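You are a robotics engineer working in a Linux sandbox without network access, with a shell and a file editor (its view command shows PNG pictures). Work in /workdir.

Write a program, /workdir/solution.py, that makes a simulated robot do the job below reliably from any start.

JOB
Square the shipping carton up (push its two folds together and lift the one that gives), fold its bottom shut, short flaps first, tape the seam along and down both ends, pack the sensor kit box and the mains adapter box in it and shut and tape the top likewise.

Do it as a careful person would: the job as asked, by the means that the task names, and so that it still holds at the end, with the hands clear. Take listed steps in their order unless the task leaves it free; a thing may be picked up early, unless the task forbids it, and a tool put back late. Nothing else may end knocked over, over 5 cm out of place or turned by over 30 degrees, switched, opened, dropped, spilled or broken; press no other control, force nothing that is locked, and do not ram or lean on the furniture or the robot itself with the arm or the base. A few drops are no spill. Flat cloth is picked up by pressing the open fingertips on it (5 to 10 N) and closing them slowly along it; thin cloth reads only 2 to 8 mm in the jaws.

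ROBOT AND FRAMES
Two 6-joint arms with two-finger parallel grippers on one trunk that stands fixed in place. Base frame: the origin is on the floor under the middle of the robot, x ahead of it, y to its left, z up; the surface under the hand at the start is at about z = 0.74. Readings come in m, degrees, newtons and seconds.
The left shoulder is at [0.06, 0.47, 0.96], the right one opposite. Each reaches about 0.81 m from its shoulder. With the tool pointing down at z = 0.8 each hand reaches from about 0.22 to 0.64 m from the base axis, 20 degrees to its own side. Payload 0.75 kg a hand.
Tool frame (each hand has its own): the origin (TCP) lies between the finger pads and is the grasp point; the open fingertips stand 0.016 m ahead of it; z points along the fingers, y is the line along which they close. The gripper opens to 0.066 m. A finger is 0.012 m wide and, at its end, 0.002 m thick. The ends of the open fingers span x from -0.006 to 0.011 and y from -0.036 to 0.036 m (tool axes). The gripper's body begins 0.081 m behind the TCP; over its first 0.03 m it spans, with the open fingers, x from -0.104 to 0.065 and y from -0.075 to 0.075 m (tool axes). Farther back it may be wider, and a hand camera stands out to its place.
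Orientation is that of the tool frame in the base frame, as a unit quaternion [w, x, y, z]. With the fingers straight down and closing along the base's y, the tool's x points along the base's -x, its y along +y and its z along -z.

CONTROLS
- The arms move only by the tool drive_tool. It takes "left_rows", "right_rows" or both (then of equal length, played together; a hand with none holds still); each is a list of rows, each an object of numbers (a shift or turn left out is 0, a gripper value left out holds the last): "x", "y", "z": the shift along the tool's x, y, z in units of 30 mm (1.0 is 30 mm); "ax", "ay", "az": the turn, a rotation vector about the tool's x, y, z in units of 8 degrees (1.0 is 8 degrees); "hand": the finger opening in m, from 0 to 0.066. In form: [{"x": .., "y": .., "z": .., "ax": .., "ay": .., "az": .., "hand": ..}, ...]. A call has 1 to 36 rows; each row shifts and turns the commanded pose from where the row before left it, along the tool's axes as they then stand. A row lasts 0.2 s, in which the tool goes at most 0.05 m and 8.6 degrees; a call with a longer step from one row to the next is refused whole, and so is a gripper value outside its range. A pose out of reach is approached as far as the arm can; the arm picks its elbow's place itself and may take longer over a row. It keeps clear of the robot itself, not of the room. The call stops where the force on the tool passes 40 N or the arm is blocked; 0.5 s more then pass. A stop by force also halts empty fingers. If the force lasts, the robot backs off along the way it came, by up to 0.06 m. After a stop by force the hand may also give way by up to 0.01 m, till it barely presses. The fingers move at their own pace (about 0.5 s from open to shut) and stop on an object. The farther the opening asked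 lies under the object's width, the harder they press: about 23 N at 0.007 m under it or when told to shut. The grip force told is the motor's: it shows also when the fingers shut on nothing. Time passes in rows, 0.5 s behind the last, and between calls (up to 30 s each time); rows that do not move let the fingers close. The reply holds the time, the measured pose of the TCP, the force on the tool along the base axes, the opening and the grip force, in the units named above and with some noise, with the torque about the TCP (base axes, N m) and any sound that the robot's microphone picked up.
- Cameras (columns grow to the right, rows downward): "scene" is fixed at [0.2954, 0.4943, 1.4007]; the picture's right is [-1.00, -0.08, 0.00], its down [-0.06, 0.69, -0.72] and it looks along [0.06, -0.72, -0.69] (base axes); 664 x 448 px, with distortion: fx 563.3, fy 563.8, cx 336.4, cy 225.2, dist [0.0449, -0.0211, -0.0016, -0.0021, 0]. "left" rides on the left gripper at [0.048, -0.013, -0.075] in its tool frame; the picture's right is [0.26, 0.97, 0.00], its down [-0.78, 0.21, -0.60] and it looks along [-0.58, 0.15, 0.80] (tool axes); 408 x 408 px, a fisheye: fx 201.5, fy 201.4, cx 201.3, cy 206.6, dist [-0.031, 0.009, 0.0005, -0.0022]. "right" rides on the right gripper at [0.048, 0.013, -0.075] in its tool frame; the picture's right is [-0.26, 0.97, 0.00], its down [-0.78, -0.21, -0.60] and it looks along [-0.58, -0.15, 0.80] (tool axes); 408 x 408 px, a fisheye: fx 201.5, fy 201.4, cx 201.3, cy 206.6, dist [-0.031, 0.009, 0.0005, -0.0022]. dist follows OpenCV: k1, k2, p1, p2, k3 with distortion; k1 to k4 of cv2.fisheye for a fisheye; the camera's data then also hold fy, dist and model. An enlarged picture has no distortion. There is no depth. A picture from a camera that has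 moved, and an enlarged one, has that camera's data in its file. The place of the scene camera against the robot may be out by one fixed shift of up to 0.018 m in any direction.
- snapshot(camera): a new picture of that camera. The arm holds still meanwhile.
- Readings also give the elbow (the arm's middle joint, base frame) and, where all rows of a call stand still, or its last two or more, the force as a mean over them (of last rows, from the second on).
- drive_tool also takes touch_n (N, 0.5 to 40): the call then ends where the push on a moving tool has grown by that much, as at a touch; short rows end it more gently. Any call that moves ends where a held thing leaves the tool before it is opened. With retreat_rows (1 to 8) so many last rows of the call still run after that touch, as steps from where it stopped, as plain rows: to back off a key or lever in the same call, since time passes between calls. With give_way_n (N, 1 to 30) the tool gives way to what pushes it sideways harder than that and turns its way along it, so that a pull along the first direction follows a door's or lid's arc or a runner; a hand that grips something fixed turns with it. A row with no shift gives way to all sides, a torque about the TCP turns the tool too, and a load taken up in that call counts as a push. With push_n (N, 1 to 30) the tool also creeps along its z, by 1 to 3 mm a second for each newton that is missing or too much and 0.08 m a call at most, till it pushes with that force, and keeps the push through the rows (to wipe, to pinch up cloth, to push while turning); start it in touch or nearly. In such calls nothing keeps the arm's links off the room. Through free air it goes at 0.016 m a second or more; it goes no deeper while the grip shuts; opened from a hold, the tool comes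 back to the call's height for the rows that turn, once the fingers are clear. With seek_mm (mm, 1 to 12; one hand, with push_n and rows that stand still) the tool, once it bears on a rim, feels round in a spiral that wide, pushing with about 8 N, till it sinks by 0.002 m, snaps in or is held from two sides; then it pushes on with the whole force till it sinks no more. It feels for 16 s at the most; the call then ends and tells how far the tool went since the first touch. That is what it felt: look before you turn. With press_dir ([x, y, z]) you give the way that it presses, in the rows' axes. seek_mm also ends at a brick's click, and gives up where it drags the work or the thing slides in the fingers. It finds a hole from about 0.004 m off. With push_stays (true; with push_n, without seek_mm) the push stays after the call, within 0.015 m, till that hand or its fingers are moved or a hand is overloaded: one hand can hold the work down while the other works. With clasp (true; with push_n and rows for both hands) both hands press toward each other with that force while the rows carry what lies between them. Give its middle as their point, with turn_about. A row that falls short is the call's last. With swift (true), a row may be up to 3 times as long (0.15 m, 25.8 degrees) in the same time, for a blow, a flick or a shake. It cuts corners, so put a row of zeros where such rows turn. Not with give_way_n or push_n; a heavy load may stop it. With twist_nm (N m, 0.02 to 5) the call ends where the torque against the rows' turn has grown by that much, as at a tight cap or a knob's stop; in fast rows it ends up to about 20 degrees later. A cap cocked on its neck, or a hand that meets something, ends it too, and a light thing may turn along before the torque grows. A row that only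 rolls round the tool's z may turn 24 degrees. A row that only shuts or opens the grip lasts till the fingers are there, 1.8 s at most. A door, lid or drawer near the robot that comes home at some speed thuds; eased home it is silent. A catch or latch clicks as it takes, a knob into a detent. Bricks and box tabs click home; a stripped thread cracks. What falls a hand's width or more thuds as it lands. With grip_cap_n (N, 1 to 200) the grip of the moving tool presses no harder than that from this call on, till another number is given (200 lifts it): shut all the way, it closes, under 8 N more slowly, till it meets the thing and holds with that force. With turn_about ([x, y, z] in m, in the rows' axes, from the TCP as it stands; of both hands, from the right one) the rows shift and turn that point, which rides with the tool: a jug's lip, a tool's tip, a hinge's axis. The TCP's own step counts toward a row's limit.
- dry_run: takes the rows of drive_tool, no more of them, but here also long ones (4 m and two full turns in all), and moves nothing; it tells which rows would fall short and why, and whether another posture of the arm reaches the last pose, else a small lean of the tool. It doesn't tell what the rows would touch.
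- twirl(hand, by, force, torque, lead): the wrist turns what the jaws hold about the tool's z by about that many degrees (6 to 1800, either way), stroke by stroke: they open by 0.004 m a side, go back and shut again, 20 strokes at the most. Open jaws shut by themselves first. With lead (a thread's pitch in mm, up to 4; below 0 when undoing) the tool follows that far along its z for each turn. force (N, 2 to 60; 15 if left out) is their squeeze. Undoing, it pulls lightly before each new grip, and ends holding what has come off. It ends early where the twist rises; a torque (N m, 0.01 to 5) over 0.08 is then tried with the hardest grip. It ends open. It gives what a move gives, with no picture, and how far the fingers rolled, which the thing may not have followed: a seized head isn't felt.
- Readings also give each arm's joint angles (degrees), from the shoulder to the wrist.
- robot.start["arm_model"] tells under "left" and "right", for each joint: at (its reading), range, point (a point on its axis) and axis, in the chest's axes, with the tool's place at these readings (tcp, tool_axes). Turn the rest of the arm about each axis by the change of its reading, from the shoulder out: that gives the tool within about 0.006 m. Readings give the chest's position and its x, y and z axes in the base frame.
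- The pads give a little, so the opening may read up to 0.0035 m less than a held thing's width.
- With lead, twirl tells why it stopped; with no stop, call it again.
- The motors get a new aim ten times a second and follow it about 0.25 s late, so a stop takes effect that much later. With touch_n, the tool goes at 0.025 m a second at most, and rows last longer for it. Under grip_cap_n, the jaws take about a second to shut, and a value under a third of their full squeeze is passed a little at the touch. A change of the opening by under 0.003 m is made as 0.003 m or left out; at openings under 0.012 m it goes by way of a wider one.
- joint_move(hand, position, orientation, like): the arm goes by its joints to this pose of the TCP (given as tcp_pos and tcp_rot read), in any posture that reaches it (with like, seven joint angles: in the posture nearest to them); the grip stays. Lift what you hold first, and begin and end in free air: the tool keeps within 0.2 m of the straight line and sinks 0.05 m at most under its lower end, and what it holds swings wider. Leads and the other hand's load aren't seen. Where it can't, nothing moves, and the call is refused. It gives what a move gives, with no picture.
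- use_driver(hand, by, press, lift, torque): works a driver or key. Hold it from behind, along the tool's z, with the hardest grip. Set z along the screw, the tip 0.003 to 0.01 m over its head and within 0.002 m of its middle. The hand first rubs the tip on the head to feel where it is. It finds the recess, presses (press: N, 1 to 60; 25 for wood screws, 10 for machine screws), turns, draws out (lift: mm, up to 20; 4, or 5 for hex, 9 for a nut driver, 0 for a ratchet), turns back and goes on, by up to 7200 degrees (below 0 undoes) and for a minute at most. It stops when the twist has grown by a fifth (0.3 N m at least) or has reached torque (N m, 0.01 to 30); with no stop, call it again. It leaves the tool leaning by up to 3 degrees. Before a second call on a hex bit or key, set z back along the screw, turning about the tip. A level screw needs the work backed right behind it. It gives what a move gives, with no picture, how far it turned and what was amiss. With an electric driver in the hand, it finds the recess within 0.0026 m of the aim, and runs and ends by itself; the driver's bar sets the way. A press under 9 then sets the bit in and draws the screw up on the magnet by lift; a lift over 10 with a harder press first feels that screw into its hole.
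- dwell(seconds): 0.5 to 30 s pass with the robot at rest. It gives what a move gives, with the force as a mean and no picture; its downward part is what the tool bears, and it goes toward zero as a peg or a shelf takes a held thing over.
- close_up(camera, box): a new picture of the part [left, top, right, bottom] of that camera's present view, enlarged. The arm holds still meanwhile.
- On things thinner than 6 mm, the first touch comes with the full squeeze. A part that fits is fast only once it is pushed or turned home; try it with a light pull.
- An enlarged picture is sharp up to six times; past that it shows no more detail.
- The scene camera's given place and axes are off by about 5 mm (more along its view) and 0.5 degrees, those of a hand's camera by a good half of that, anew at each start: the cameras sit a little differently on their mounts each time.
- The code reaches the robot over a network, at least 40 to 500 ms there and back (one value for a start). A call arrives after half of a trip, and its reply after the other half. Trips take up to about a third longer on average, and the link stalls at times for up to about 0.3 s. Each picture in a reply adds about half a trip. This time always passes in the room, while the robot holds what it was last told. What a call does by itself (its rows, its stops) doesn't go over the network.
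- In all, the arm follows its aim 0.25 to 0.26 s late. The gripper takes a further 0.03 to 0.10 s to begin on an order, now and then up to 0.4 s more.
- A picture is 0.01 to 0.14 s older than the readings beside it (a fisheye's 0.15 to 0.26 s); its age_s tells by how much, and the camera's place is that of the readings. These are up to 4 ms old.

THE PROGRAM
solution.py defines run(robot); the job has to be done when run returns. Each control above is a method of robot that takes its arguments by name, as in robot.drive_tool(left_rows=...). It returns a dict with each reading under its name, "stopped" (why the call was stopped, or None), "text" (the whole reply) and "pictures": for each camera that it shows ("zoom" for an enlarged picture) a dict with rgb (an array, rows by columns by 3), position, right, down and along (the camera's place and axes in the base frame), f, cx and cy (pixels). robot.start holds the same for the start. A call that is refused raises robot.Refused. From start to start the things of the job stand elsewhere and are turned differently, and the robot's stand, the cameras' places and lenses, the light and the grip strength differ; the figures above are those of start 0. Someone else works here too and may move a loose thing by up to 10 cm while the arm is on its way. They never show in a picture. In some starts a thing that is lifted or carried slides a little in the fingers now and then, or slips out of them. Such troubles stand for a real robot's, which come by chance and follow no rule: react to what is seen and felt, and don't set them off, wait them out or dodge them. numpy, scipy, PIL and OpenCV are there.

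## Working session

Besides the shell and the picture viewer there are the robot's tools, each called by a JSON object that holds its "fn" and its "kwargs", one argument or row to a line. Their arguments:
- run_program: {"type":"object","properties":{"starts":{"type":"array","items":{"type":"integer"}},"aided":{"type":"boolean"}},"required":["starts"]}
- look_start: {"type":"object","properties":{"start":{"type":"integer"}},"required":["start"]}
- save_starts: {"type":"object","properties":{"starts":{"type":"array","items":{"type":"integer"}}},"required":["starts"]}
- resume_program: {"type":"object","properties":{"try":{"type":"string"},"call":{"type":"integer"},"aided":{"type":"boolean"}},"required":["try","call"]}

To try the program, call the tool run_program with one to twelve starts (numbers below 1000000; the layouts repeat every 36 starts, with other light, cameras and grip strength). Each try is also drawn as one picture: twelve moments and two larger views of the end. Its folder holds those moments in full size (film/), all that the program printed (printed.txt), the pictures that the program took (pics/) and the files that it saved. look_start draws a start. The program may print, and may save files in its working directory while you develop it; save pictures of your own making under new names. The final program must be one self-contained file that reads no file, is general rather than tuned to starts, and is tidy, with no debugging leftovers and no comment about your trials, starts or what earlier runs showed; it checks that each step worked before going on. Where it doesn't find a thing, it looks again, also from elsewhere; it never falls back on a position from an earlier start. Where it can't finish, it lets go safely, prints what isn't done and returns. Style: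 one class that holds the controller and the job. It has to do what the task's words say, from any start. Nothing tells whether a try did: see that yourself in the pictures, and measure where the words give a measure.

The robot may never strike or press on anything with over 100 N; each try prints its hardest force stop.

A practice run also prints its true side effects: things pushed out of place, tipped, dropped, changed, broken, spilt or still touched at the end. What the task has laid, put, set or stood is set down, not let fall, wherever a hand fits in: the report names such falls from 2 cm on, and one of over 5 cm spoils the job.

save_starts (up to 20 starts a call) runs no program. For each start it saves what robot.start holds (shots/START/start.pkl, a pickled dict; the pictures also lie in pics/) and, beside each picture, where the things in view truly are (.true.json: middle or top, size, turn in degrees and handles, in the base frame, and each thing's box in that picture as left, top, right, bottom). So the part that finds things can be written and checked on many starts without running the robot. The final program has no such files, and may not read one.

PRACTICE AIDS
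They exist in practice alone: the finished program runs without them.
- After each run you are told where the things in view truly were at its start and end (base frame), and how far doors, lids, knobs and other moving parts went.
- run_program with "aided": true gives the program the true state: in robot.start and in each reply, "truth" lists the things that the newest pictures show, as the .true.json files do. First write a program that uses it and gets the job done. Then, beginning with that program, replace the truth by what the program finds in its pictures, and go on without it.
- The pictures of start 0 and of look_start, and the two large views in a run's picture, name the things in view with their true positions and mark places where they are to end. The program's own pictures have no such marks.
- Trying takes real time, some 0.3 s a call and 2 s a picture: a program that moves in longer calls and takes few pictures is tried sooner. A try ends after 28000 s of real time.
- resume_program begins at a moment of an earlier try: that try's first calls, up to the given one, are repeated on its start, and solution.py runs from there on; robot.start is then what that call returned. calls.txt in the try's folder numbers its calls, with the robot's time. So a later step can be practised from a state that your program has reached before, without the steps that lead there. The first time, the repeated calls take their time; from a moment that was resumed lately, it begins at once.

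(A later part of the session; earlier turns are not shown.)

{"fn": "run_program", "kwargs": {
  "starts": [3,6,9,10,12,13,14,16,17,19,20,21],
  "aided": true
}}

```text
start 3: the program ran to its end; ended at 813 s after 419 calls; force stops 2, the hardest at 40 N; side effects: pk carton front top is still touched; pk node is still touched; pk adapter is still touched; picture: runs/113_start3/film.png
truly, at the start (base frame, m): shipping carton middle [0.315, -0.06, 0.742], turned -62.0 degrees; sensor kit box middle [0.423, 0.161, 0.76], turned -7.0 degrees; shipping carton inside top [0.276, -0.08, 0.818], turned -62.0 degrees; mains adapter box middle [0.566, 0.133, 0.76], turned -2.0 degrees; blue patch plug middle [0.422, 0.248, 0.746], turned -90.0 degrees; shipping carton back wall middle [0.385, -0.192, 0.751], turned to 178.0 degrees (shut 90.0, open 0.0); shipping carton back bottom flap middle [0.306, -0.234, 0.751], turned to 0.0 degrees (shut 90.0, open 0.0); blue patch lead middle [0.313, 0.272, 0.743]; shipping carton front bottom flap middle [0.237, -0.101, 0.742], turned to 0.0 degrees (shut 90.0, open 0.0); blue patch plug middle [0.422, 0.296, 0.746], turned -90.0 degrees; shipping carton left wall middle [0.301, -0.033, 0.748], turned to 2.0 degrees (shut 90.0, open 0.0); shipping carton left bottom flap middle [0.226, -0.073, 0.748], turned to 0.0 degrees (shut 90.0, open 0.0); shipping carton back top flap middle [0.464, -0.151, 0.751], turned to 0.0 degrees (shut 90.0, open 0.0); shipping carton front top flap middle [0.394, -0.018, 0.742], turned to 0.0 degrees (shut 90.0, open 0.0); shipping carton left top flap middle [0.376, 0.007, 0.748], turned to 0.0 degrees (shut 90.0, open 0.0); black patch plug middle [0.422, 0.352, 0.746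], turned -90.0 degrees
truly, at the end (base frame, m): shipping carton middle [0.295, -0.354, 1.002], turned -170.0 degrees; sensor kit box middle [0.094, 0.083, 0.853], turned -91.0 degrees; shipping carton inside top [0.267, -0.29, 0.948], turned -170.0 degrees; mains adapter box middle [0.094, -0.048, 0.853], turned -60.0 degrees; shipping carton front top flap middle [0.32, -0.358, 1.083], turned to -36.1 degrees (shut 90.0, open 0.0); shipping carton left top flap middle [0.398, -0.244, 1.04], turned to -1.2 degrees (shut 90.0, open 0.0); shipping carton left wall middle [0.376, -0.263, 0.96], turned to 87.4 degrees (shut 90.0, open 0.0); shipping carton left bottom flap middle [0.328, -0.281, 0.927], turned to 89.7 degrees (shut 90.0, open 0.0); shipping carton front bottom flap middle [0.274, -0.328, 0.948], turned to 89.8 degrees (shut 90.0, open 0.0); shipping carton back top flap middle [0.275, -0.179, 1.061], turned to -14.9 degrees (shut 90.0, open 0.0); shipping carton right top flap middle [0.212, -0.277, 1.091], turned to 30.4 degrees (shut 90.0, open 0.0); shipping carton back wall middle [0.255, -0.207, 0.98], turned to 92.6 degrees (shut 90.0, open 0.0); shipping carton back bottom flap middle [0.25, -0.255, 0.938], turned to 89.4 degrees (shut 90.0, open 0.0); shipping carton right bottom flap middle [0.198, -0.3, 0.966], turned to 89.7 degrees (shut 90.0, open 0.0); shipping carton right wall middle [0.174, -0.298, 1.022], turned to 87.4 degrees (shut 90.0, open 0.0); blue patch plug middle [0.422, 0.252, 0.746], turned -88.0 degrees
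truly, parts that move: shipping carton back wall turns from 90 (shut) to 0 (open) degrees: 178 at the start, 55.1 to 178 on the way, 92.6 at the end; shipping carton back bottom flap turns from 90 (shut) to 0 (open) degrees: 0 at the start, -1.5 to 90.4 on the way, 89.4 at the end; shipping carton front bottom flap turns from 90 (shut) to 0 (open) degrees: 0 at the start, -4.2 to 90.4 on the way, 89.8 at the end; shipping carton left wall turns from 90 (shut) to 0 (open) degrees: 2 at the start, 2 to 124.9 on the way, 87.4 at the end; shipping carton left bottom flap turns from 90 (shut) to 0 (open) degrees: 0 at the start, 0 to 172 on the way, 89.7 at the end; shipping carton back top flap turns from 90 (shut) to 0 (open) degrees: 0 at the start, -36.1 to 5 on the way, -14.9 at the end; shipping carton front top flap turns from 90 (shut) to 0 (open) degrees: 0 at the start, -63.1 to 2.5 on the way, -36.1 at the end; shipping carton left top flap turns from 90 (shut) to 0 (open) degrees: 0 at the start, -10.9 to 3.2 on the way, -1.2 at the end

start 6: the program ran to its end; ended at 801 s after 445 calls; force stops 0; side effects: none; picture: runs/113_start6/film.png
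truly, at the start (base frame, m): shipping carton middle [0.376, -0.065, 0.742], turned -90.0 degrees; sensor kit box middle [0.6, 0.076, 0.76], turned 90.0 degrees; shipping carton inside top [0.331, -0.065, 0.818], turned -90.0 degrees; mains adapter box middle [0.329, 0.132, 0.76], turned 146.0 degrees; shipping carton back wall middle [0.376, -0.215, 0.751], turned to 178.0 degrees (shut 90.0, open 0.0); shipping carton back bottom flap middle [0.287, -0.215, 0.751], turned to 0.0 degrees (shut 90.0, open 0.0); blue patch plug middle [0.422, 0.248, 0.746], turned -90.0 degrees; shipping carton back top flap middle [0.464, -0.215, 0.751], turned to 0.0 degrees (shut 90.0, open 0.0); blue patch lead middle [0.313, 0.272, 0.743]; blue patch plug middle [0.422, 0.296, 0.746], turned -90.0 degrees; shipping carton left wall middle [0.376, -0.035, 0.748], turned to 2.0 degrees (shut 90.0, open 0.0); shipping carton front bottom flap middle [0.287, -0.065, 0.742], turned to 0.0 degrees (shut 90.0, open 0.0); black patch plug middle [0.422, 0.352, 0.746], turned -90.0 degrees; shipping carton front top flap middle [0.464, -0.065, 0.742], turned to 0.0 degrees (shut 90.0, open 0.0); shipping carton left bottom flap middle [0.291, -0.035, 0.748], turned to 0.0 degrees (shut 90.0, open 0.0); shipping carton left top flap middle [0.46, -0.035, 0.748], turned to 0.0 degrees (shut 90.0, open 0.0)
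truly, at the end (base frame, m): shipping carton middle [0.474, -0.013, 0.792], turned -89.0 degrees; sensor kit box middle [0.394, -0.018, 0.765], turned 1.0 degrees; shipping carton inside top [0.398, -0.015, 0.748], turned -89.0 degrees; mains adapter box middle [0.398, -0.085, 0.767], turned -177.0 degrees; shipping carton right top flap middle [0.4, -0.126, 0.877], turned to -1.4 degrees (shut 90.0, open 0.0); shipping carton left top flap middle [0.395, 0.088, 0.877], turned to 1.4 degrees (shut 90.0, open 0.0); shipping carton back top flap middle [0.301, -0.023, 0.876], turned to -30.8 degrees (shut 90.0, open 0.0); shipping carton right wall middle [0.4, -0.125, 0.792], turned to 87.5 degrees (shut 90.0, open 0.0); shipping carton left wall middle [0.395, 0.089, 0.792], turned to 87.5 degrees (shut 90.0, open 0.0); shipping carton back wall middle [0.321, -0.023, 0.792], turned to 92.5 degrees (shut 90.0, open 0.0); shipping carton front top flap middle [0.493, -0.012, 0.876], turned to -29.8 degrees (shut 90.0, open 0.0); shipping carton right bottom flap middle [0.398, -0.087, 0.746], turned to 89.9 degrees (shut 90.0, open 0.0); shipping carton left bottom flap middle [0.397, 0.051, 0.746], turned to 89.9 degrees (shut 90.0, open 0.0); blue patch lead middle [0.313, 0.272, 0.743]; blue patch plug middle [0.423, 0.248, 0.746], turned -89.0 degrees; blue patch plug middle [0.422, 0.296, 0.746], turned -90.0 degrees
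truly, parts that move: shipping carton back wall turns from 90 (shut) to 0 (open) degrees: 178 at the start, 55.9 to 178 on the way, 92.5 at the end; shipping carton back bottom flap turns from 90 (shut) to 0 (open) degrees: 0 at the start, -1.5 to 90.4 on the way, 90.1 at the end; shipping carton back top flap turns from 90 (shut) to 0 (open) degrees: 0 at the start, -65.3 to 3.4 on the way, -30.8 at the end; shipping carton left wall turns from 90 (shut) to 0 (open) degrees: 2 at the start, 2 to 124.1 on the way, 87.5 at the end; shipping carton front bottom flap turns from 90 (shut) to 0 (open) degrees: 0 at the start, -1.5 to 90.4 on the way, 90.2 at the end; shipping carton front top flap turns from 90 (shut) to 0 (open) degrees: 0 at the start, -63.4 to 3.7 on the way, -29.8 at the end; shipping carton left bottom flap turns from 90 (shut) to 0 (open) degrees: 0 at the start, 0 to 172 on the way, 89.9 at the end; shipping carton left top flap turns from 90 (shut) to 0 (open) degrees: 0 at the start, 0 to 2.9 on the way, 1.4 at the end

start 9: the program ran to its end; ended at 1582 s after 730 calls; force stops 1, the hardest at 40 N; side effects: none; picture: runs/113_start9/film.png
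truly, at the start (base frame, m): sensor kit box middle [0.631, 0.087, 0.76], turned 86.0 degrees; shipping carton inside top [0.406, -0.058, 0.818], turned -90.0 degrees; mains adapter box middle [0.5, 0.184, 0.76], turned 149.0 degrees; shipping carton back bottom flap middle [0.36, -0.208, 0.751], turned to 0.0 degrees (shut 90.0, open 0.0); shipping carton left bottom flap middle [0.366, -0.028, 0.748], turned to 0.0 degrees (shut 90.0, open 0.0); shipping carton front bottom flap middle [0.361, -0.058, 0.742], turned to 0.0 degrees (shut 90.0, open 0.0); blue patch lead middle [0.363, 0.322, 0.743]; shipping carton right bottom flap middle [0.364, -0.238, 0.744], turned to -0.0 degrees (shut 90.0, open 0.0); shipping carton back wall middle [0.449, -0.209, 0.751], turned to 178.0 degrees (shut 90.0, open 0.0); shipping carton left wall middle [0.45, -0.029, 0.748], turned to 2.0 degrees (shut 90.0, open 0.0); blue patch plug middle [0.472, 0.298, 0.746], turned -90.0 degrees; shipping carton right wall middle [0.449, -0.239, 0.744], turned to 2.0 degrees (shut 90.0, open 0.0); blue patch plug middle [0.472, 0.346, 0.746], turned -90.0 degrees; shipping carton left top flap middle [0.535, -0.029, 0.748], turned to 0.0 degrees (shut 90.0, open 0.0); shipping carton back top flap middle [0.538, -0.209, 0.751], turned to 0.0 degrees (shut 90.0, open 0.0); shipping carton front top flap middle [0.539, -0.059, 0.742], turned to 0.0 degrees (shut 90.0, open 0.0)
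truly, at the end (base frame, m): shipping carton middle [0.458, -0.108, 0.792], turned -55.0 degrees; shipping carton back top flap middle [0.367, -0.179, 0.843], turned to 90.0 degrees (shut 90.0, open 0.0); shipping carton right top flap middle [0.435, -0.212, 0.839], turned to 90.0 degrees (shut 90.0, open 0.0); shipping carton back wall middle [0.336, -0.201, 0.792], turned to 92.5 degrees (shut 90.0, open 0.0); blue patch lead middle [0.363, 0.322, 0.743]; black patch lead middle [0.363, 0.426, 0.743]; shipping carton right wall middle [0.458, -0.242, 0.792], turned to 87.5 degrees (shut 90.0, open 0.0); shipping carton front top flap middle [0.427, -0.13, 0.843], turned to 90.3 degrees (shut 90.0, open 0.0); blue patch plug middle [0.472, 0.346, 0.746], turned -90.0 degrees; shipping carton left top flap middle [0.358, -0.097, 0.829], turned to 104.7 degrees (shut 90.0, open 0.0); black patch plug middle [0.472, 0.402, 0.746], turned -90.0 degrees; blue patch plug middle [0.472, 0.298, 0.746], turned -90.0 degrees; black patch plug middle [0.472, 0.45, 0.746], turned -90.0 degrees; green patch lead middle [0.363, 0.53, 0.743]; green patch plug middle [0.472, 0.506, 0.746], turned -90.0 degrees; shipping carton left wall middle [0.336, -0.067, 0.792], turned to 87.5 degrees (shut 90.0, open 0.0)
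truly, parts that move: shipping carton back bottom flap turns from 90 (shut) to 0 (open) degrees: 0 at the start, -1.5 to 90.5 on the way, 90 at the end; shipping carton left bottom flap turns from 90 (shut) to 0 (open) degrees: 0 at the start, 0 to 172 on the way, 91.7 at the end; shipping carton front bottom flap turns from 90 (shut) to 0 (open) degrees: 0 at the start, -1.5 to 90.5 on the way, 90 at the end; shipping carton right bottom flap turns from 90 (shut) to 0 (open) degrees: -0 at the start, -0 to 172 on the way, 89.7 at the end; shipping carton back wall turns from 90 (shut) to 0 (open) degrees: 178 at the start, 52.9 to 178 on the way, 92.5 at the end; shipping carton left wall turns from 90 (shut) to 0 (open) degrees: 2 at the start, 2 to 127.1 on the way, 87.5 at the end; shipping carton right wall turns from 90 (shut) to 0 (open) degrees: 2 at the start, 2 to 127.1 on the way, 87.5 at the end; shipping carton left top flap turns from 90 (shut) to 0 (open) degrees: 0 at the start, 0 to 172 on the way, 104.7 at the end

start 10: the program ran to its end; ended at 1295 s after 603 calls; force stops 1, the hardest at 40 N; side effects: none; picture: runs/113_start10/film.png
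truly, at the start (base frame, m): shipping carton middle [0.462, -0.032, 0.742], turned -83.0 degrees; sensor kit box middle [0.616, 0.174, 0.76], turned 36.0 degrees; shipping carton inside top [0.418, -0.037, 0.818], turned -83.0 degrees; mains adapter box middle [0.454, 0.146, 0.76], turned 169.0 degrees; shipping carton left bottom flap middle [0.375, -0.012, 0.748], turned to 0.0 degrees (shut 90.0, open 0.0); shipping carton front bottom flap middle [0.374, -0.042, 0.742], turned to 0.0 degrees (shut 90.0, open 0.0); shipping carton back bottom flap middle [0.392, -0.191, 0.751], turned to 0.0 degrees (shut 90.0, open 0.0); burnt power module middle [0.391, 0.94, 0.749], turned -84.0 degrees; green patch lead middle [0.363, 0.53, 0.743]; shipping carton left wall middle [0.459, -0.002, 0.748], turned to 2.0 degrees (shut 90.0, open 0.0); green patch plug middle [0.472, 0.554, 0.746], turned -90.0 degrees; shipping carton back wall middle [0.48, -0.181, 0.751], turned to 178.0 degrees (shut 90.0, open 0.0); long thumb nut middle [0.39, 1.056, 0.797], turned -90.0 degrees; green patch plug middle [0.472, 0.506, 0.746], turned -90.0 degrees; shipping carton left top flap middle [0.543, 0.008, 0.748], turned to 0.0 degrees (shut 90.0, open 0.0); shipping carton front top flap middle [0.551, -0.022, 0.742], turned to 0.0 degrees (shut 90.0, open 0.0)
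truly, at the end (base frame, m): shipping carton middle [0.449, -0.102, 0.792], turned -55.0 degrees; shipping carton back top flap middle [0.359, -0.174, 0.843], turned to 90.0 degrees (shut 90.0, open 0.0); shipping carton right top flap middle [0.427, -0.206, 0.839], turned to 90.0 degrees (shut 90.0, open 0.0); shipping carton back wall middle [0.328, -0.196, 0.792], turned to 92.5 degrees (shut 90.0, open 0.0); blue patch lead middle [0.363, 0.322, 0.743]; black patch lead middle [0.363, 0.426, 0.743]; shipping carton right wall middle [0.451, -0.236, 0.792], turned to 87.5 degrees (shut 90.0, open 0.0); shipping carton front top flap middle [0.418, -0.124, 0.843], turned to 90.3 degrees (shut 90.0, open 0.0); blue patch plug middle [0.472, 0.346, 0.746], turned -90.0 degrees; shipping carton left top flap middle [0.349, -0.091, 0.829], turned to 104.8 degrees (shut 90.0, open 0.0); black patch plug middle [0.472, 0.402, 0.746], turned -90.0 degrees; blue patch plug middle [0.472, 0.298, 0.746], turned -90.0 degrees; green patch lead middle [0.363, 0.53, 0.743]; red tape gun middle [0.493, -0.345, 0.769], turned 9.0 degrees; black patch plug middle [0.472, 0.45, 0.746], turned -90.0 degrees; green patch plug middle [0.472, 0.506, 0.746], turned -90.0 degrees
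truly, parts that move: shipping carton left bottom flap turns from 90 (shut) to 0 (open) degrees: 0 at the start, 0 to 172 on the way, 90.2 at the end; shipping carton front bottom flap turns from 90 (shut) to 0 (open) degrees: 0 at the start, -1.5 to 90.5 on the way, 90 at the end; shipping carton back bottom flap turns from 90 (shut) to 0 (open) degrees: 0 at the start, -1.5 to 90.4 on the way, 90 at the end; shipping carton left wall turns from 90 (shut) to 0 (open) degrees: 2 at the start, 2 to 129.5 on the way, 87.5 at the end; shipping carton back wall turns from 90 (shut) to 0 (open) degrees: 178 at the start, 50.5 to 178 on the way, 92.5 at the end; shipping carton left top flap turns from 90 (shut) to 0 (open) degrees: 0 at the start, 0 to 172 on the way, 104.8 at the end; shipping carton front top flap turns from 90 (shut) to 0 (open) degrees: 0 at the start, -61.6 to 90.3 on the way, 90.3 at the end; shipping carton back top flap turns from 90 (shut) to 0 (open) degrees: 0 at the start, -55.9 to 90.8 on the way, 90 at the end

start 12: the program ran to its end; ended at 1411 s after 703 calls; force stops 2, the hardest at 42 N; side effects: none; picture: runs/113_start12/film.png
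truly, at the start (base frame, m): shipping carton middle [0.373, -0.101, 0.742], turned -76.0 degrees; sensor kit box middle [0.672, 0.113, 0.76], turned 12.0 degrees; shipping carton inside top [0.33, -0.111, 0.818], turned -76.0 degrees; mains adapter box middle [0.447, 0.099, 0.76], turned 166.0 degrees; shipping carton back wall middle [0.409, -0.246, 0.751], turned to 178.0 degrees (shut 90.0, open 0.0); shipping carton back bottom flap middle [0.323, -0.268, 0.751], turned to 0.0 degrees (shut 90.0, open 0.0); shipping carton right wall middle [0.416, -0.276, 0.744], turned to 2.0 degrees (shut 90.0, open 0.0); shipping carton right bottom flap middle [0.334, -0.296, 0.744], turned to -0.0 degrees (shut 90.0, open 0.0); shipping carton front bottom flap middle [0.287, -0.122, 0.742], turned to 0.0 degrees (shut 90.0, open 0.0); shipping carton back top flap middle [0.495, -0.225, 0.751], turned to 0.0 degrees (shut 90.0, open 0.0); shipping carton left wall middle [0.366, -0.072, 0.748], turned to 2.0 degrees (shut 90.0, open 0.0); shipping carton left bottom flap middle [0.283, -0.092, 0.748], turned to 0.0 degrees (shut 90.0, open 0.0); shipping carton right top flap middle [0.499, -0.255, 0.744], turned to -0.0 degrees (shut 90.0, open 0.0); shipping carton front top flap middle [0.459, -0.08, 0.742], turned to 0.0 degrees (shut 90.0, open 0.0); shipping carton left top flap middle [0.448, -0.051, 0.748], turned to 0.0 degrees (shut 90.0, open 0.0); blue patch lead middle [0.313, 0.272, 0.743]
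truly, at the end (base frame, m): shipping carton middle [0.531, -0.086, 0.792], turned -105.0 degrees; sensor kit box middle [0.462, -0.073, 0.764], turned -14.0 degrees; shipping carton back top flap middle [0.381, -0.053, 0.882], turned to 0.4 degrees (shut 90.0, open 0.0); shipping carton right top flap middle [0.436, -0.136, 0.845], turned to 81.5 degrees (shut 90.0, open 0.0); shipping carton front top flap middle [0.51, -0.081, 0.875], turned to 33.7 degrees (shut 90.0, open 0.0); shipping carton back wall middle [0.381, -0.053, 0.793], turned to 92.6 degrees (shut 90.0, open 0.0); shipping carton right wall middle [0.428, -0.173, 0.793], turned to 87.4 degrees (shut 90.0, open 0.0); shipping carton left top flap middle [0.475, -0.003, 0.83], turned to 104.1 degrees (shut 90.0, open 0.0); shipping carton left wall middle [0.483, 0.034, 0.793], turned to 87.4 degrees (shut 90.0, open 0.0); shipping carton right bottom flap middle [0.436, -0.135, 0.746], turned to 89.7 degrees (shut 90.0, open 0.0); shipping carton left bottom flap middle [0.475, -0.004, 0.746], turned to 89.7 degrees (shut 90.0, open 0.0); blue patch plug middle [0.422, 0.248, 0.746], turned -90.0 degrees; blue patch lead middle [0.313, 0.272, 0.743]; carton leaflet middle [0.726, -0.198, 0.873], turned -88.0 degrees; blue patch plug middle [0.422, 0.296, 0.746], turned -90.0 degrees; red tape gun middle [0.441, -0.483, 0.769], turned 2.0 degrees
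truly, parts that move: shipping carton back wall turns from 90 (shut) to 0 (open) degrees: 178 at the start, 54.8 to 178 on the way, 92.6 at the end; shipping carton back bottom flap turns from 90 (shut) to 0 (open) degrees: 0 at the start, -1.5 to 90.4 on the way, 89.8 at the end; shipping carton right wall turns from 90 (shut) to 0 (open) degrees: 2 at the start, 2 to 125.2 on the way, 87.4 at the end; shipping carton right bottom flap turns from 90 (shut) to 0 (open) degrees: -0 at the start, -0 to 172 on the way, 89.7 at the end; shipping carton front bottom flap turns from 90 (shut) to 0 (open) degrees: 0 at the start, -6.6 to 90.4 on the way, 89.9 at the end; shipping carton back top flap turns from 90 (shut) to 0 (open) degrees: 0 at the start, -72.6 to 90.8 on the way, 0.4 at the end; shipping carton left wall turns from 90 (shut) to 0 (open) degrees: 2 at the start, 2 to 125.2 on the way, 87.4 at the end; shipping carton left bottom flap turns from 90 (shut) to 0 (open) degrees: 0 at the start, 0 to 172 on the way, 89.7 at the end

start 13: the program ran to its end; ended at 553 s after 272 calls; force stops 0; side effects: pk node is still touched; pk adapter is still touched; picture: runs/113_start13/film.png
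truly, at the start (base frame, m): shipping carton middle [0.298, 0.028, 0.742], turned -82.0 degrees; sensor kit box middle [0.649, 0.098, 0.76], turned 167.0 degrees; shipping carton inside top [0.254, 0.021, 0.818], turned -82.0 degrees; mains adapter box middle [0.454, 0.112, 0.76], turned 88.0 degrees; blue patch plug middle [0.422, 0.296, 0.746], turned -90.0 degrees; blue patch plug middle [0.422, 0.248, 0.746], turned -90.0 degrees; shipping carton back wall middle [0.32, -0.121, 0.751], turned to 178.0 degrees (shut 90.0, open 0.0); black patch plug middle [0.422, 0.352, 0.746], turned -90.0 degrees; shipping carton back top flap middle [0.408, -0.108, 0.751], turned to 0.0 degrees (shut 90.0, open 0.0); blue patch lead middle [0.313, 0.272, 0.743]; black patch plug middle [0.422, 0.4, 0.746], turned -90.0 degrees; shipping carton back bottom flap middle [0.232, -0.134, 0.751], turned to 0.0 degrees (shut 90.0, open 0.0); black patch lead middle [0.313, 0.376, 0.743]; green patch plug middle [0.422, 0.456, 0.746], turned -90.0 degrees; shipping carton front top flap middle [0.386, 0.041, 0.742], turned to 0.0 degrees (shut 90.0, open 0.0); shipping carton left wall middle [0.294, 0.057, 0.748], turned to 2.0 degrees (shut 90.0, open 0.0)
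truly, at the end (base frame, m): shipping carton middle [0.323, -0.198, 0.866], turned -53.0 degrees; sensor kit box middle [0.097, -0.047, 0.853], turned 120.0 degrees; shipping carton inside top [0.384, -0.152, 0.911], turned -53.0 degrees; mains adapter box middle [0.097, 0.084, 0.853], turned 60.0 degrees; shipping carton front bottom flap middle [0.348, -0.179, 0.94], turned to 53.3 degrees (shut 90.0, open 0.0); shipping carton right bottom flap middle [0.429, -0.208, 0.912], turned to 91.4 degrees (shut 90.0, open 0.0); shipping carton right wall middle [0.451, -0.24, 0.866], turned to 87.4 degrees (shut 90.0, open 0.0); shipping carton back bottom flap middle [0.425, -0.129, 0.94], turned to 53.2 degrees (shut 90.0, open 0.0); shipping carton left bottom flap middle [0.344, -0.1, 0.912], turned to 91.1 degrees (shut 90.0, open 0.0); shipping carton left wall middle [0.322, -0.069, 0.866], turned to 87.4 degrees (shut 90.0, open 0.0); shipping carton back wall middle [0.45, -0.111, 0.866], turned to 92.6 degrees (shut 90.0, open 0.0); shipping carton front top flap middle [0.323, -0.198, 0.778], turned to -0.2 degrees (shut 90.0, open 0.0); blue patch plug middle [0.424, 0.259, 0.746], turned -88.0 degrees; shipping carton left top flap middle [0.322, -0.069, 0.782], turned to 0.0 degrees (shut 90.0, open 0.0); blue patch lead middle [0.314, 0.274, 0.743]; shipping carton back top flap middle [0.45, -0.111, 0.778], turned to 0.4 degrees (shut 90.0, open 0.0)
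truly, parts that move: shipping carton back wall turns from 90 (shut) to 0 (open) degrees: 178 at the start, 50.4 to 178 on the way, 92.6 at the end; shipping carton back top flap turns from 90 (shut) to 0 (open) degrees: 0 at the start, -0.9 to 2.7 on the way, 0.4 at the end; shipping carton back bottom flap turns from 90 (shut) to 0 (open) degrees: 0 at the start, -1.5 to 90.4 on the way, 53.2 at the end; shipping carton front top flap turns from 90 (shut) to 0 (open) degrees: 0 at the start, -1.3 to 2.5 on the way, -0.2 at the end; shipping carton left wall turns from 90 (shut) to 0 (open) degrees: 2 at the start, 2 to 129.6 on the way, 87.4 at the end; shipping carton left top flap turns from 90 (shut) to 0 (open) degrees: 0 at the start, 0 to 0 on the way, 0 at the end; shipping carton right wall turns from 90 (shut) to 0 (open) degrees: 2 at the start, 2 to 90 on the way, 87.4 at the end; shipping carton left bottom flap turns from 90 (shut) to 0 (open) degrees: 0 at the start, 0 to 172 on the way, 91.1 at the end

start 14: the program ran to its end; ended at 1106 s after 608 calls; force stops 1, the hardest at 40 N; side effects: none; picture: runs/113_start14/film.png
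truly, at the start (base frame, m): sensor kit box middle [0.562, 0.087, 0.76], turned -118.0 degrees; shipping carton inside top [0.368, -0.139, 0.818], turned -82.0 degrees; mains adapter box middle [0.357, 0.054, 0.76], turned -177.0 degrees; shipping carton left bottom flap middle [0.323, -0.115, 0.748], turned to 0.0 degrees (shut 90.0, open 0.0); shipping carton front bottom flap middle [0.324, -0.145, 0.742], turned to 0.0 degrees (shut 90.0, open 0.0); shipping carton left wall middle [0.407, -0.103, 0.748], turned to 2.0 degrees (shut 90.0, open 0.0); shipping carton back bottom flap middle [0.345, -0.293, 0.751], turned to 0.0 degrees (shut 90.0, open 0.0); shipping carton back wall middle [0.433, -0.281, 0.751], turned to 178.0 degrees (shut 90.0, open 0.0); shipping carton right bottom flap middle [0.353, -0.323, 0.744], turned to -0.0 degrees (shut 90.0, open 0.0); shipping carton right wall middle [0.437, -0.311, 0.744], turned to 2.0 degrees (shut 90.0, open 0.0); shipping carton left top flap middle [0.492, -0.091, 0.748], turned to 0.0 degrees (shut 90.0, open 0.0); shipping carton front top flap middle [0.5, -0.12, 0.742], turned to 0.0 degrees (shut 90.0, open 0.0); shipping carton back top flap middle [0.521, -0.269, 0.751], turned to 0.0 degrees (shut 90.0, open 0.0); shipping carton right top flap middle [0.521, -0.299, 0.744], turned to -0.0 degrees (shut 90.0, open 0.0); blue patch lead middle [0.363, 0.222, 0.743]; blue patch plug middle [0.472, 0.198, 0.746], turned -90.0 degrees
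truly, at the end (base frame, m): shipping carton middle [0.448, -0.103, 0.792], turned -54.0 degrees; shipping carton back top flap middle [0.359, -0.176, 0.843], turned to 90.1 degrees (shut 90.0, open 0.0); shipping carton right top flap middle [0.428, -0.207, 0.839], turned to 90.0 degrees (shut 90.0, open 0.0); shipping carton back wall middle [0.328, -0.198, 0.792], turned to 92.5 degrees (shut 90.0, open 0.0); black patch lead middle [0.363, 0.326, 0.743]; green patch lead middle [0.363, 0.43, 0.743]; shipping carton right wall middle [0.451, -0.237, 0.792], turned to 87.5 degrees (shut 90.0, open 0.0); shipping carton front top flap middle [0.418, -0.125, 0.843], turned to 90.3 degrees (shut 90.0, open 0.0); blue patch lead middle [0.363, 0.222, 0.743]; shipping carton left top flap middle [0.348, -0.093, 0.829], turned to 104.7 degrees (shut 90.0, open 0.0); black patch plug middle [0.472, 0.35, 0.746], turned -90.0 degrees; green patch plug middle [0.472, 0.406, 0.746], turned -90.0 degrees; black patch plug middle [0.472, 0.302, 0.746], turned -90.0 degrees; green patch plug middle [0.472, 0.454, 0.746], turned -90.0 degrees; blue patch plug middle [0.472, 0.246, 0.746], turned -90.0 degrees; red tape gun middle [0.455, -0.536, 0.769], turned -2.0 degrees
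truly, parts that move: shipping carton left bottom flap turns from 90 (shut) to 0 (open) degrees: 0 at the start, 0 to 172 on the way, 89.7 at the end; shipping carton front bottom flap turns from 90 (shut) to 0 (open) degrees: 0 at the start, -1.5 to 90.4 on the way, 90 at the end; shipping carton left wall turns from 90 (shut) to 0 (open) degrees: 2 at the start, 2 to 126.1 on the way, 87.5 at the end; shipping carton back bottom flap turns from 90 (shut) to 0 (open) degrees: 0 at the start, -1.5 to 90.4 on the way, 90 at the end; shipping carton back wall turns from 90 (shut) to 0 (open) degrees: 178 at the start, 53.9 to 178 on the way, 92.5 at the end; shipping carton right bottom flap turns from 90 (shut) to 0 (open) degrees: -0 at the start, -0 to 172 on the way, 89.7 at the end; shipping carton right wall turns from 90 (shut) to 0 (open) degrees: 2 at the start, 2 to 126.1 on the way, 87.5 at the end; shipping carton left top flap turns from 90 (shut) to 0 (open) degrees: 0 at the start, 0 to 172 on the way, 104.7 at the end

start 16: the program ran to its end; ended at 823 s after 420 calls; force stops 3, the hardest at 40 N; side effects: pk node is still touched; pk adapter is still touched; picture: runs/113_start16/film.png
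truly, at the start (base frame, m): shipping carton middle [0.36, -0.047, 0.742], turned -108.0 degrees; sensor kit box middle [0.533, 0.071, 0.76], turned 166.0 degrees; shipping carton inside top [0.318, -0.033, 0.818], turned -108.0 degrees; mains adapter box middle [0.556, 0.17, 0.76], turned -99.0 degrees; shipping carton back wall middle [0.314, -0.189, 0.751], turned to 178.0 degrees (shut 90.0, open 0.0); shipping carton left wall middle [0.37, -0.018, 0.748], turned to 2.0 degrees (shut 90.0, open 0.0); shipping carton back top flap middle [0.398, -0.217, 0.751], turned to 0.0 degrees (shut 90.0, open 0.0); shipping carton back bottom flap middle [0.23, -0.162, 0.751], turned to 0.0 degrees (shut 90.0, open 0.0); shipping carton front top flap middle [0.445, -0.074, 0.742], turned to 0.0 degrees (shut 90.0, open 0.0); shipping carton front bottom flap middle [0.276, -0.019, 0.742], turned to 0.0 degrees (shut 90.0, open 0.0); shipping carton left top flap middle [0.451, -0.045, 0.748], turned to 0.0 degrees (shut 90.0, open 0.0); shipping carton left bottom flap middle [0.289, 0.008, 0.748], turned to 0.0 degrees (shut 90.0, open 0.0); blue patch plug middle [0.372, 0.248, 0.746], turned -90.0 degrees; blue patch plug middle [0.372, 0.296, 0.746], turned -90.0 degrees; blue patch lead middle [0.263, 0.272, 0.743]; black patch plug middle [0.372, 0.352, 0.746], turned -90.0 degrees
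truly, at the end (base frame, m): shipping carton middle [0.433, 0.0, 0.792], turned -86.0 degrees; sensor kit box middle [0.1, 0.084, 0.853], turned 150.0 degrees; mains adapter box middle [0.1, -0.045, 0.853], turned -180.0 degrees; shipping carton left top flap middle [0.349, 0.097, 0.877], turned to 1.3 degrees (shut 90.0, open 0.0); shipping carton right top flap middle [0.364, -0.115, 0.877], turned to -0.2 degrees (shut 90.0, open 0.0); shipping carton back top flap middle [0.279, -0.017, 0.881], turned to -1.5 degrees (shut 90.0, open 0.0); shipping carton left wall middle [0.349, 0.098, 0.792], turned to 87.5 degrees (shut 90.0, open 0.0); shipping carton right wall middle [0.364, -0.115, 0.792], turned to 87.5 degrees (shut 90.0, open 0.0); shipping carton back wall middle [0.28, -0.017, 0.792], turned to 92.5 degrees (shut 90.0, open 0.0); shipping carton front top flap middle [0.434, 0.0, 0.881], turned to -1.3 degrees (shut 90.0, open 0.0); blue patch lead middle [0.263, 0.273, 0.743]; shipping carton right bottom flap middle [0.36, -0.077, 0.745], turned to 89.8 degrees (shut 90.0, open 0.0); shipping carton left bottom flap middle [0.354, 0.06, 0.745], turned to 89.8 degrees (shut 90.0, open 0.0); blue patch plug middle [0.373, 0.25, 0.746], turned -93.0 degrees; shipping carton back bottom flap middle [0.319, -0.014, 0.742], turned to 90.1 degrees (shut 90.0, open 0.0); blue patch plug middle [0.372, 0.296, 0.746], turned -90.0 degrees
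truly, parts that move: shipping carton back wall turns from 90 (shut) to 0 (open) degrees: 178 at the start, 49.1 to 178 on the way, 92.5 at the end; shipping carton left wall turns from 90 (shut) to 0 (open) degrees: 2 at the start, 2 to 130.9 on the way, 87.5 at the end; shipping carton back top flap turns from 90 (shut) to 0 (open) degrees: 0 at the start, -3.2 to 3.6 on the way, -1.5 at the end; shipping carton back bottom flap turns from 90 (shut) to 0 (open) degrees: 0 at the start, -1.5 to 90.4 on the way, 90.1 at the end; shipping carton front top flap turns from 90 (shut) to 0 (open) degrees: 0 at the start, -5 to 3.1 on the way, -1.3 at the end; shipping carton front bottom flap turns from 90 (shut) to 0 (open) degrees: 0 at the start, -1.5 to 90.4 on the way, 90.1 at the end; shipping carton left top flap turns from 90 (shut) to 0 (open) degrees: 0 at the start, 0 to 9.5 on the way, 1.3 at the end; shipping carton left bottom flap turns from 90 (shut) to 0 (open) degrees: 0 at the start, 0 to 172 on the way, 89.8 at the end

start 17: the program ran to its end; ended at 294 s after 165 calls; force stops 0; side effects: pk node is still touched; pk adapter is still touched; picture: runs/113_start17/film.png
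truly, at the start (base frame, m): shipping carton middle [0.428, -0.208, 0.742], turned -80.0 degrees; sensor kit box middle [0.572, 0.004, 0.76], turned -118.0 degrees; shipping carton inside top [0.384, -0.216, 0.818], turned -80.0 degrees; mains adapter box middle [0.315, 0.05, 0.76], turned 147.0 degrees; shipping carton back wall middle [0.455, -0.356, 0.751], turned to 178.0 degrees (shut 90.0, open 0.0); shipping carton back bottom flap middle [0.368, -0.372, 0.751], turned to 0.0 degrees (shut 90.0, open 0.0); shipping carton right wall middle [0.46, -0.385, 0.744], turned to 2.0 degrees (shut 90.0, open 0.0); shipping carton back top flap middle [0.542, -0.34, 0.751], turned to 0.0 degrees (shut 90.0, open 0.0); shipping carton right bottom flap middle [0.377, -0.4, 0.744], turned to -0.0 degrees (shut 90.0, open 0.0); shipping carton left wall middle [0.423, -0.178, 0.748], turned to 2.0 degrees (shut 90.0, open 0.0); shipping carton front bottom flap middle [0.341, -0.224, 0.742], turned to 0.0 degrees (shut 90.0, open 0.0); shipping carton right top flap middle [0.544, -0.37, 0.744], turned to -0.0 degrees (shut 90.0, open 0.0); shipping carton left bottom flap middle [0.339, -0.194, 0.748], turned to 0.0 degrees (shut 90.0, open 0.0); blue patch plug middle [0.422, 0.148, 0.746], turned -90.0 degrees; shipping carton front top flap middle [0.515, -0.192, 0.742], turned to 0.0 degrees (shut 90.0, open 0.0); shipping carton left top flap middle [0.506, -0.163, 0.748], turned to 0.0 degrees (shut 90.0, open 0.0)
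truly, at the end (base frame, m): shipping carton middle [0.395, 0.03, 0.742], turned -97.0 degrees; sensor kit box middle [0.099, -0.044, 0.853], turned -30.0 degrees; shipping carton inside top [0.35, 0.035, 0.818], turned -97.0 degrees; mains adapter box middle [0.099, 0.085, 0.853], turned 120.0 degrees; blue patch plug middle [0.422, 0.196, 0.746], turned -90.0 degrees; blue patch plug middle [0.423, 0.152, 0.746], turned -89.0 degrees; black patch plug middle [0.423, 0.253, 0.746], turned -90.0 degrees; blue patch lead middle [0.313, 0.173, 0.743]; black patch plug middle [0.422, 0.3, 0.746], turned -90.0 degrees; shipping carton left wall middle [0.398, 0.06, 0.748], turned to 2.0 degrees (shut 90.0, open 0.0); shipping carton right wall middle [0.373, -0.149, 0.744], turned to 2.0 degrees (shut 90.0, open 0.0); black patch lead middle [0.313, 0.276, 0.743]; shipping carton back wall middle [0.377, -0.119, 0.751], turned to 178.0 degrees (shut 90.0, open 0.0); shipping carton left top flap middle [0.483, 0.05, 0.748], turned to -0.2 degrees (shut 90.0, open 0.0); shipping carton right top flap middle [0.458, -0.159, 0.744], turned to 0.0 degrees (shut 90.0, open 0.0); shipping carton left bottom flap middle [0.314, 0.07, 0.748], turned to -0.1 degrees (shut 90.0, open 0.0)
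truly, parts that move: shipping carton back wall turns from 90 (shut) to 0 (open) degrees: 178 at the start, 178 to 178 on the way, 178 at the end; shipping carton back bottom flap turns from 90 (shut) to 0 (open) degrees: 0 at the start, 0 to 0.2 on the way, 0.2 at the end; shipping carton right wall turns from 90 (shut) to 0 (open) degrees: 2 at the start, 2 to 2 on the way, 2 at the end; shipping carton back top flap turns from 90 (shut) to 0 (open) degrees: 0 at the start, 0 to 0.2 on the way, 0.2 at the end; shipping carton right bottom flap turns from 90 (shut) to 0 (open) degrees: -0 at the start, -0.1 to 0.1 on the way, -0.1 at the end; shipping carton left wall turns from 90 (shut) to 0 (open) degrees: 2 at the start, 2 to 2 on the way, 2 at the end; shipping carton front bottom flap turns from 90 (shut) to 0 (open) degrees: 0 at the start, 0 to 0.4 on the way, 0.3 at the end; shipping carton right top flap turns from 90 (shut) to 0 (open) degrees: -0 at the start, -0 to -0 on the way, 0 at the end

start 19: the program ran to its end; ended at 901 s after 400 calls; force stops 2, the hardest at 40 N; side effects: pk node is still touched; pk adapter is still touched; picture: runs/113_start19/film.png
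truly, at the start (base frame, m): shipping carton middle [0.425, 0.035, 0.742], turned -90.0 degrees; sensor kit box middle [0.455, 0.224, 0.76], turned -77.0 degrees; shipping carton inside top [0.381, 0.035, 0.818], turned -90.0 degrees; mains adapter box middle [0.364, 0.238, 0.76], turned -67.0 degrees; shipping carton back bottom flap middle [0.337, -0.115, 0.751], turned to 0.0 degrees (shut 90.0, open 0.0); shipping carton front bottom flap middle [0.337, 0.035, 0.742], turned to 0.0 degrees (shut 90.0, open 0.0); shipping carton left bottom flap middle [0.341, 0.065, 0.748], turned to 0.0 degrees (shut 90.0, open 0.0); blue patch plug middle [0.472, 0.396, 0.746], turned -90.0 degrees; black patch plug middle [0.472, 0.452, 0.746], turned -90.0 degrees; blue patch plug middle [0.472, 0.348, 0.746], turned -90.0 degrees; blue patch lead middle [0.363, 0.372, 0.743]; shipping carton right bottom flap middle [0.341, -0.145, 0.744], turned to -0.0 degrees (shut 90.0, open 0.0); black patch lead middle [0.363, 0.476, 0.743]; black patch plug middle [0.472, 0.5, 0.746], turned -90.0 degrees; shipping carton back wall middle [0.426, -0.115, 0.751], turned to 178.0 degrees (shut 90.0, open 0.0); shipping carton left wall middle [0.425, 0.065, 0.748], turned to 2.0 degrees (shut 90.0, open 0.0)
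truly, at the end (base frame, m): shipping carton middle [0.472, -0.004, 0.792], turned -88.0 degrees; sensor kit box middle [0.104, -0.04, 0.853], turned -90.0 degrees; mains adapter box middle [0.104, 0.087, 0.853], turned -150.0 degrees; shipping carton right top flap middle [0.399, -0.118, 0.877], turned to -0.9 degrees (shut 90.0, open 0.0); shipping carton left top flap middle [0.392, 0.094, 0.877], turned to 3.8 degrees (shut 90.0, open 0.0); shipping carton back top flap middle [0.318, -0.016, 0.881], turned to -1.5 degrees (shut 90.0, open 0.0); shipping carton right wall middle [0.399, -0.117, 0.792], turned to 87.4 degrees (shut 90.0, open 0.0); shipping carton left wall middle [0.392, 0.097, 0.792], turned to 87.4 degrees (shut 90.0, open 0.0); shipping carton back wall middle [0.319, -0.016, 0.792], turned to 92.6 degrees (shut 90.0, open 0.0); shipping carton front top flap middle [0.476, -0.004, 0.881], turned to -5.5 degrees (shut 90.0, open 0.0); shipping carton right bottom flap middle [0.396, -0.079, 0.746], turned to 90.1 degrees (shut 90.0, open 0.0); shipping carton left bottom flap middle [0.395, 0.059, 0.746], turned to 90.9 degrees (shut 90.0, open 0.0); shipping carton back bottom flap middle [0.357, -0.015, 0.742], turned to 90.0 degrees (shut 90.0, open 0.0); shipping carton front bottom flap middle [0.434, -0.006, 0.742], turned to 90.1 degrees (shut 90.0, open 0.0); blue patch lead middle [0.363, 0.372, 0.743]; blue patch plug middle [0.472, 0.348, 0.746], turned -90.0 degrees
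truly, parts that move: shipping carton back bottom flap turns from 90 (shut) to 0 (open) degrees: 0 at the start, -1.5 to 90.4 on the way, 90 at the end; shipping carton front bottom flap turns from 90 (shut) to 0 (open) degrees: 0 at the start, -1.5 to 90.4 on the way, 90.1 at the end; shipping carton left bottom flap turns from 90 (shut) to 0 (open) degrees: 0 at the start, 0 to 172 on the way, 90.9 at the end; shipping carton right bottom flap turns from 90 (shut) to 0 (open) degrees: -0 at the start, -0 to 172 on the way, 90.1 at the end; shipping carton back wall turns from 90 (shut) to 0 (open) degrees: 178 at the start, 51.6 to 178 on the way, 92.6 at the end; shipping carton left wall turns from 90 (shut) to 0 (open) degrees: 2 at the start, 2 to 128.4 on the way, 87.4 at the end; shipping carton right wall turns from 90 (shut) to 0 (open) degrees: 2 at the start, 2 to 128.4 on the way, 87.4 at the end; shipping carton left top flap turns from 90 (shut) to 0 (open) degrees: 0 at the start, -0.7 to 17 on the way, 3.8 at the end

start 20: the program ran to its end; ended at 1397 s after 762 calls; force stops 0; side effects: mains adapter box was let fall 2 cm into its place; picture: runs/113_start20/film.png
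truly, at the start (base frame, m): shipping carton middle [0.445, -0.134, 0.742], turned -93.0 degrees; sensor kit box middle [0.529, 0.039, 0.76], turned -173.0 degrees; shipping carton inside top [0.4, -0.131, 0.818], turned -93.0 degrees; mains adapter box middle [0.363, 0.081, 0.76], turned -167.0 degrees; shipping carton back bottom flap middle [0.347, -0.278, 0.751], turned to 0.0 degrees (shut 90.0, open 0.0); shipping carton back wall middle [0.436, -0.283, 0.751], turned to 178.0 degrees (shut 90.0, open 0.0); burnt power module middle [0.341, 0.79, 0.749], turned -84.0 degrees; long thumb nut middle [0.34, 0.906, 0.797], turned -90.0 degrees; shipping carton back top flap middle [0.524, -0.289, 0.751], turned to 0.0 degrees (shut 90.0, open 0.0); shipping carton front bottom flap middle [0.356, -0.128, 0.742], turned to 0.0 degrees (shut 90.0, open 0.0); shipping carton left bottom flap middle [0.362, -0.098, 0.748], turned to 0.0 degrees (shut 90.0, open 0.0); shipping carton left wall middle [0.447, -0.104, 0.748], turned to 2.0 degrees (shut 90.0, open 0.0); shipping carton front top flap middle [0.533, -0.139, 0.742], turned to 0.0 degrees (shut 90.0, open 0.0); shipping carton left top flap middle [0.531, -0.109, 0.748], turned to 0.0 degrees (shut 90.0, open 0.0); module cooler middle [0.341, 0.95, 0.788], turned -90.0 degrees; red tape gun middle [0.46, -0.514, 0.769], turned -7.0 degrees
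truly, at the end (base frame, m): shipping carton middle [0.499, -0.099, 0.792], turned -76.0 degrees; sensor kit box middle [0.423, -0.111, 0.765], turned -165.0 degrees; mains adapter box middle [0.438, -0.162, 0.767], turned -165.0 degrees; shipping carton back top flap middle [0.38, -0.13, 0.866], turned to 52.2 degrees (shut 90.0, open 0.0); shipping carton right top flap middle [0.441, -0.185, 0.841], turned to 87.6 degrees (shut 90.0, open 0.0); shipping carton left top flap middle [0.409, -0.05, 0.83], turned to 104.5 degrees (shut 90.0, open 0.0); shipping carton back wall middle [0.351, -0.137, 0.792], turned to 90.7 degrees (shut 90.0, open 0.0); shipping carton right wall middle [0.45, -0.222, 0.792], turned to 89.3 degrees (shut 90.0, open 0.0); shipping carton left wall middle [0.399, -0.014, 0.792], turned to 89.3 degrees (shut 90.0, open 0.0); shipping carton front top flap middle [0.476, -0.104, 0.873], turned to 39.1 degrees (shut 90.0, open 0.0); red tape gun middle [0.467, -0.503, 0.769], turned -4.0 degrees; shipping carton right bottom flap middle [0.441, -0.185, 0.745], turned to 89.7 degrees (shut 90.0, open 0.0); blue patch lead middle [0.314, 0.173, 0.743]; blue patch plug middle [0.424, 0.153, 0.746], turned -88.0 degrees; blue patch plug middle [0.422, 0.196, 0.746], turned -90.0 degrees; black patch lead middle [0.313, 0.276, 0.743]
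truly, parts that move: shipping carton back bottom flap turns from 90 (shut) to 0 (open) degrees: 0 at the start, -1.5 to 90.5 on the way, 90 at the end; shipping carton back wall turns from 90 (shut) to 0 (open) degrees: 178 at the start, 45 to 178 on the way, 90.7 at the end; shipping carton back top flap turns from 90 (shut) to 0 (open) degrees: 0 at the start, -64.1 to 91.3 on the way, 52.2 at the end; shipping carton front bottom flap turns from 90 (shut) to 0 (open) degrees: 0 at the start, -1.4 to 90.4 on the way, 90 at the end; shipping carton left bottom flap turns from 90 (shut) to 0 (open) degrees: 0 at the start, 0 to 172 on the way, 89.7 at the end; shipping carton left wall turns from 90 (shut) to 0 (open) degrees: 2 at the start, 2 to 135 on the way, 89.3 at the end; shipping carton front top flap turns from 90 (shut) to 0 (open) degrees: 0 at the start, -84.6 to 74.5 on the way, 39.1 at the end; shipping carton left top flap turns from 90 (shut) to 0 (open) degrees: 0 at the start, 0 to 172 on the way, 104.5 at the end

start 21: the program ran to its end; ended at 1132 s after 572 calls; force stops 0; side effects: none; picture: runs/113_start21/film.png
truly, at the start (base frame, m): shipping carton middle [0.308, -0.161, 0.742], turned -106.0 degrees; sensor kit box middle [0.469, 0.001, 0.76], turned 163.0 degrees; shipping carton inside top [0.266, -0.148, 0.818], turned -106.0 degrees; mains adapter box middle [0.308, 0.019, 0.76], turned 133.0 degrees; red tape gun middle [0.409, -0.49, 0.769], turned 13.0 degrees; shipping carton back top flap middle [0.352, -0.33, 0.751], turned to 0.0 degrees (shut 90.0, open 0.0); blue patch plug middle [0.372, 0.148, 0.746], turned -90.0 degrees; shipping carton back wall middle [0.267, -0.305, 0.751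], turned to 178.0 degrees (shut 90.0, open 0.0); shipping carton left wall middle [0.317, -0.132, 0.748], turned to 2.0 degrees (shut 90.0, open 0.0); shipping carton left bottom flap middle [0.235, -0.108, 0.748], turned to 0.0 degrees (shut 90.0, open 0.0); shipping carton left top flap middle [0.398, -0.156, 0.748], turned to 0.0 degrees (shut 90.0, open 0.0); shipping carton front top flap middle [0.394, -0.186, 0.742], turned to 0.0 degrees (shut 90.0, open 0.0); blue patch plug middle [0.372, 0.196, 0.746], turned -90.0 degrees; blue patch lead middle [0.263, 0.172, 0.743]; shipping carton front bottom flap middle [0.223, -0.136, 0.742], turned to 0.0 degrees (shut 90.0, open 0.0); black patch plug middle [0.372, 0.252, 0.746], turned -90.0 degrees
truly, at the end (base frame, m): shipping carton middle [0.419, -0.131, 0.792], turned -60.0 degrees; shipping carton right top flap middle [0.388, -0.232, 0.839], turned to 90.0 degrees (shut 90.0, open 0.0); shipping carton back top flap middle [0.322, -0.194, 0.843], turned to 90.1 degrees (shut 90.0, open 0.0); shipping carton back wall middle [0.289, -0.213, 0.792], turned to 92.0 degrees (shut 90.0, open 0.0); shipping carton right wall middle [0.408, -0.264, 0.792], turned to 88.0 degrees (shut 90.0, open 0.0); shipping carton front top flap middle [0.386, -0.15, 0.843], turned to 90.3 degrees (shut 90.0, open 0.0); shipping carton left top flap middle [0.32, -0.111, 0.829], turned to 104.7 degrees (shut 90.0, open 0.0); red tape gun middle [0.411, -0.486, 0.769], turned 12.0 degrees; blue patch plug middle [0.372, 0.196, 0.746], turned -90.0 degrees; blue patch lead middle [0.263, 0.172, 0.743]; blue patch plug middle [0.372, 0.148, 0.746], turned -90.0 degrees; shipping carton left wall middle [0.3, -0.08, 0.792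], turned to 88.0 degrees (shut 90.0, open 0.0)
truly, parts that move: shipping carton back top flap turns from 90 (shut) to 0 (open) degrees: 0 at the start, -55 to 90.9 on the way, 90.1 at the end; shipping carton back wall turns from 90 (shut) to 0 (open) degrees: 178 at the start, 45 to 178 on the way, 92 at the end; shipping carton left wall turns from 90 (shut) to 0 (open) degrees: 2 at the start, 2 to 135 on the way, 88 at the end; shipping carton left bottom flap turns from 90 (shut) to 0 (open) degrees: 0 at the start, 0 to 172 on the way, 89.7 at the end; shipping carton left top flap turns from 90 (shut) to 0 (open) degrees: 0 at the start, 0 to 172 on the way, 104.7 at the end; shipping carton front top flap turns from 90 (shut) to 0 (open) degrees: 0 at the start, -63 to 90.3 on the way, 90.3 at the end; shipping carton front bottom flap turns from 90 (shut) to 0 (open) degrees: 0 at the start, -1.5 to 90.5 on the way, 90 at the end; shipping carton back bottom flap turns from 90 (shut) to 0 (open) degrees: 0 at the start, -1.5 to 90.4 on the way, 90 at the end
```

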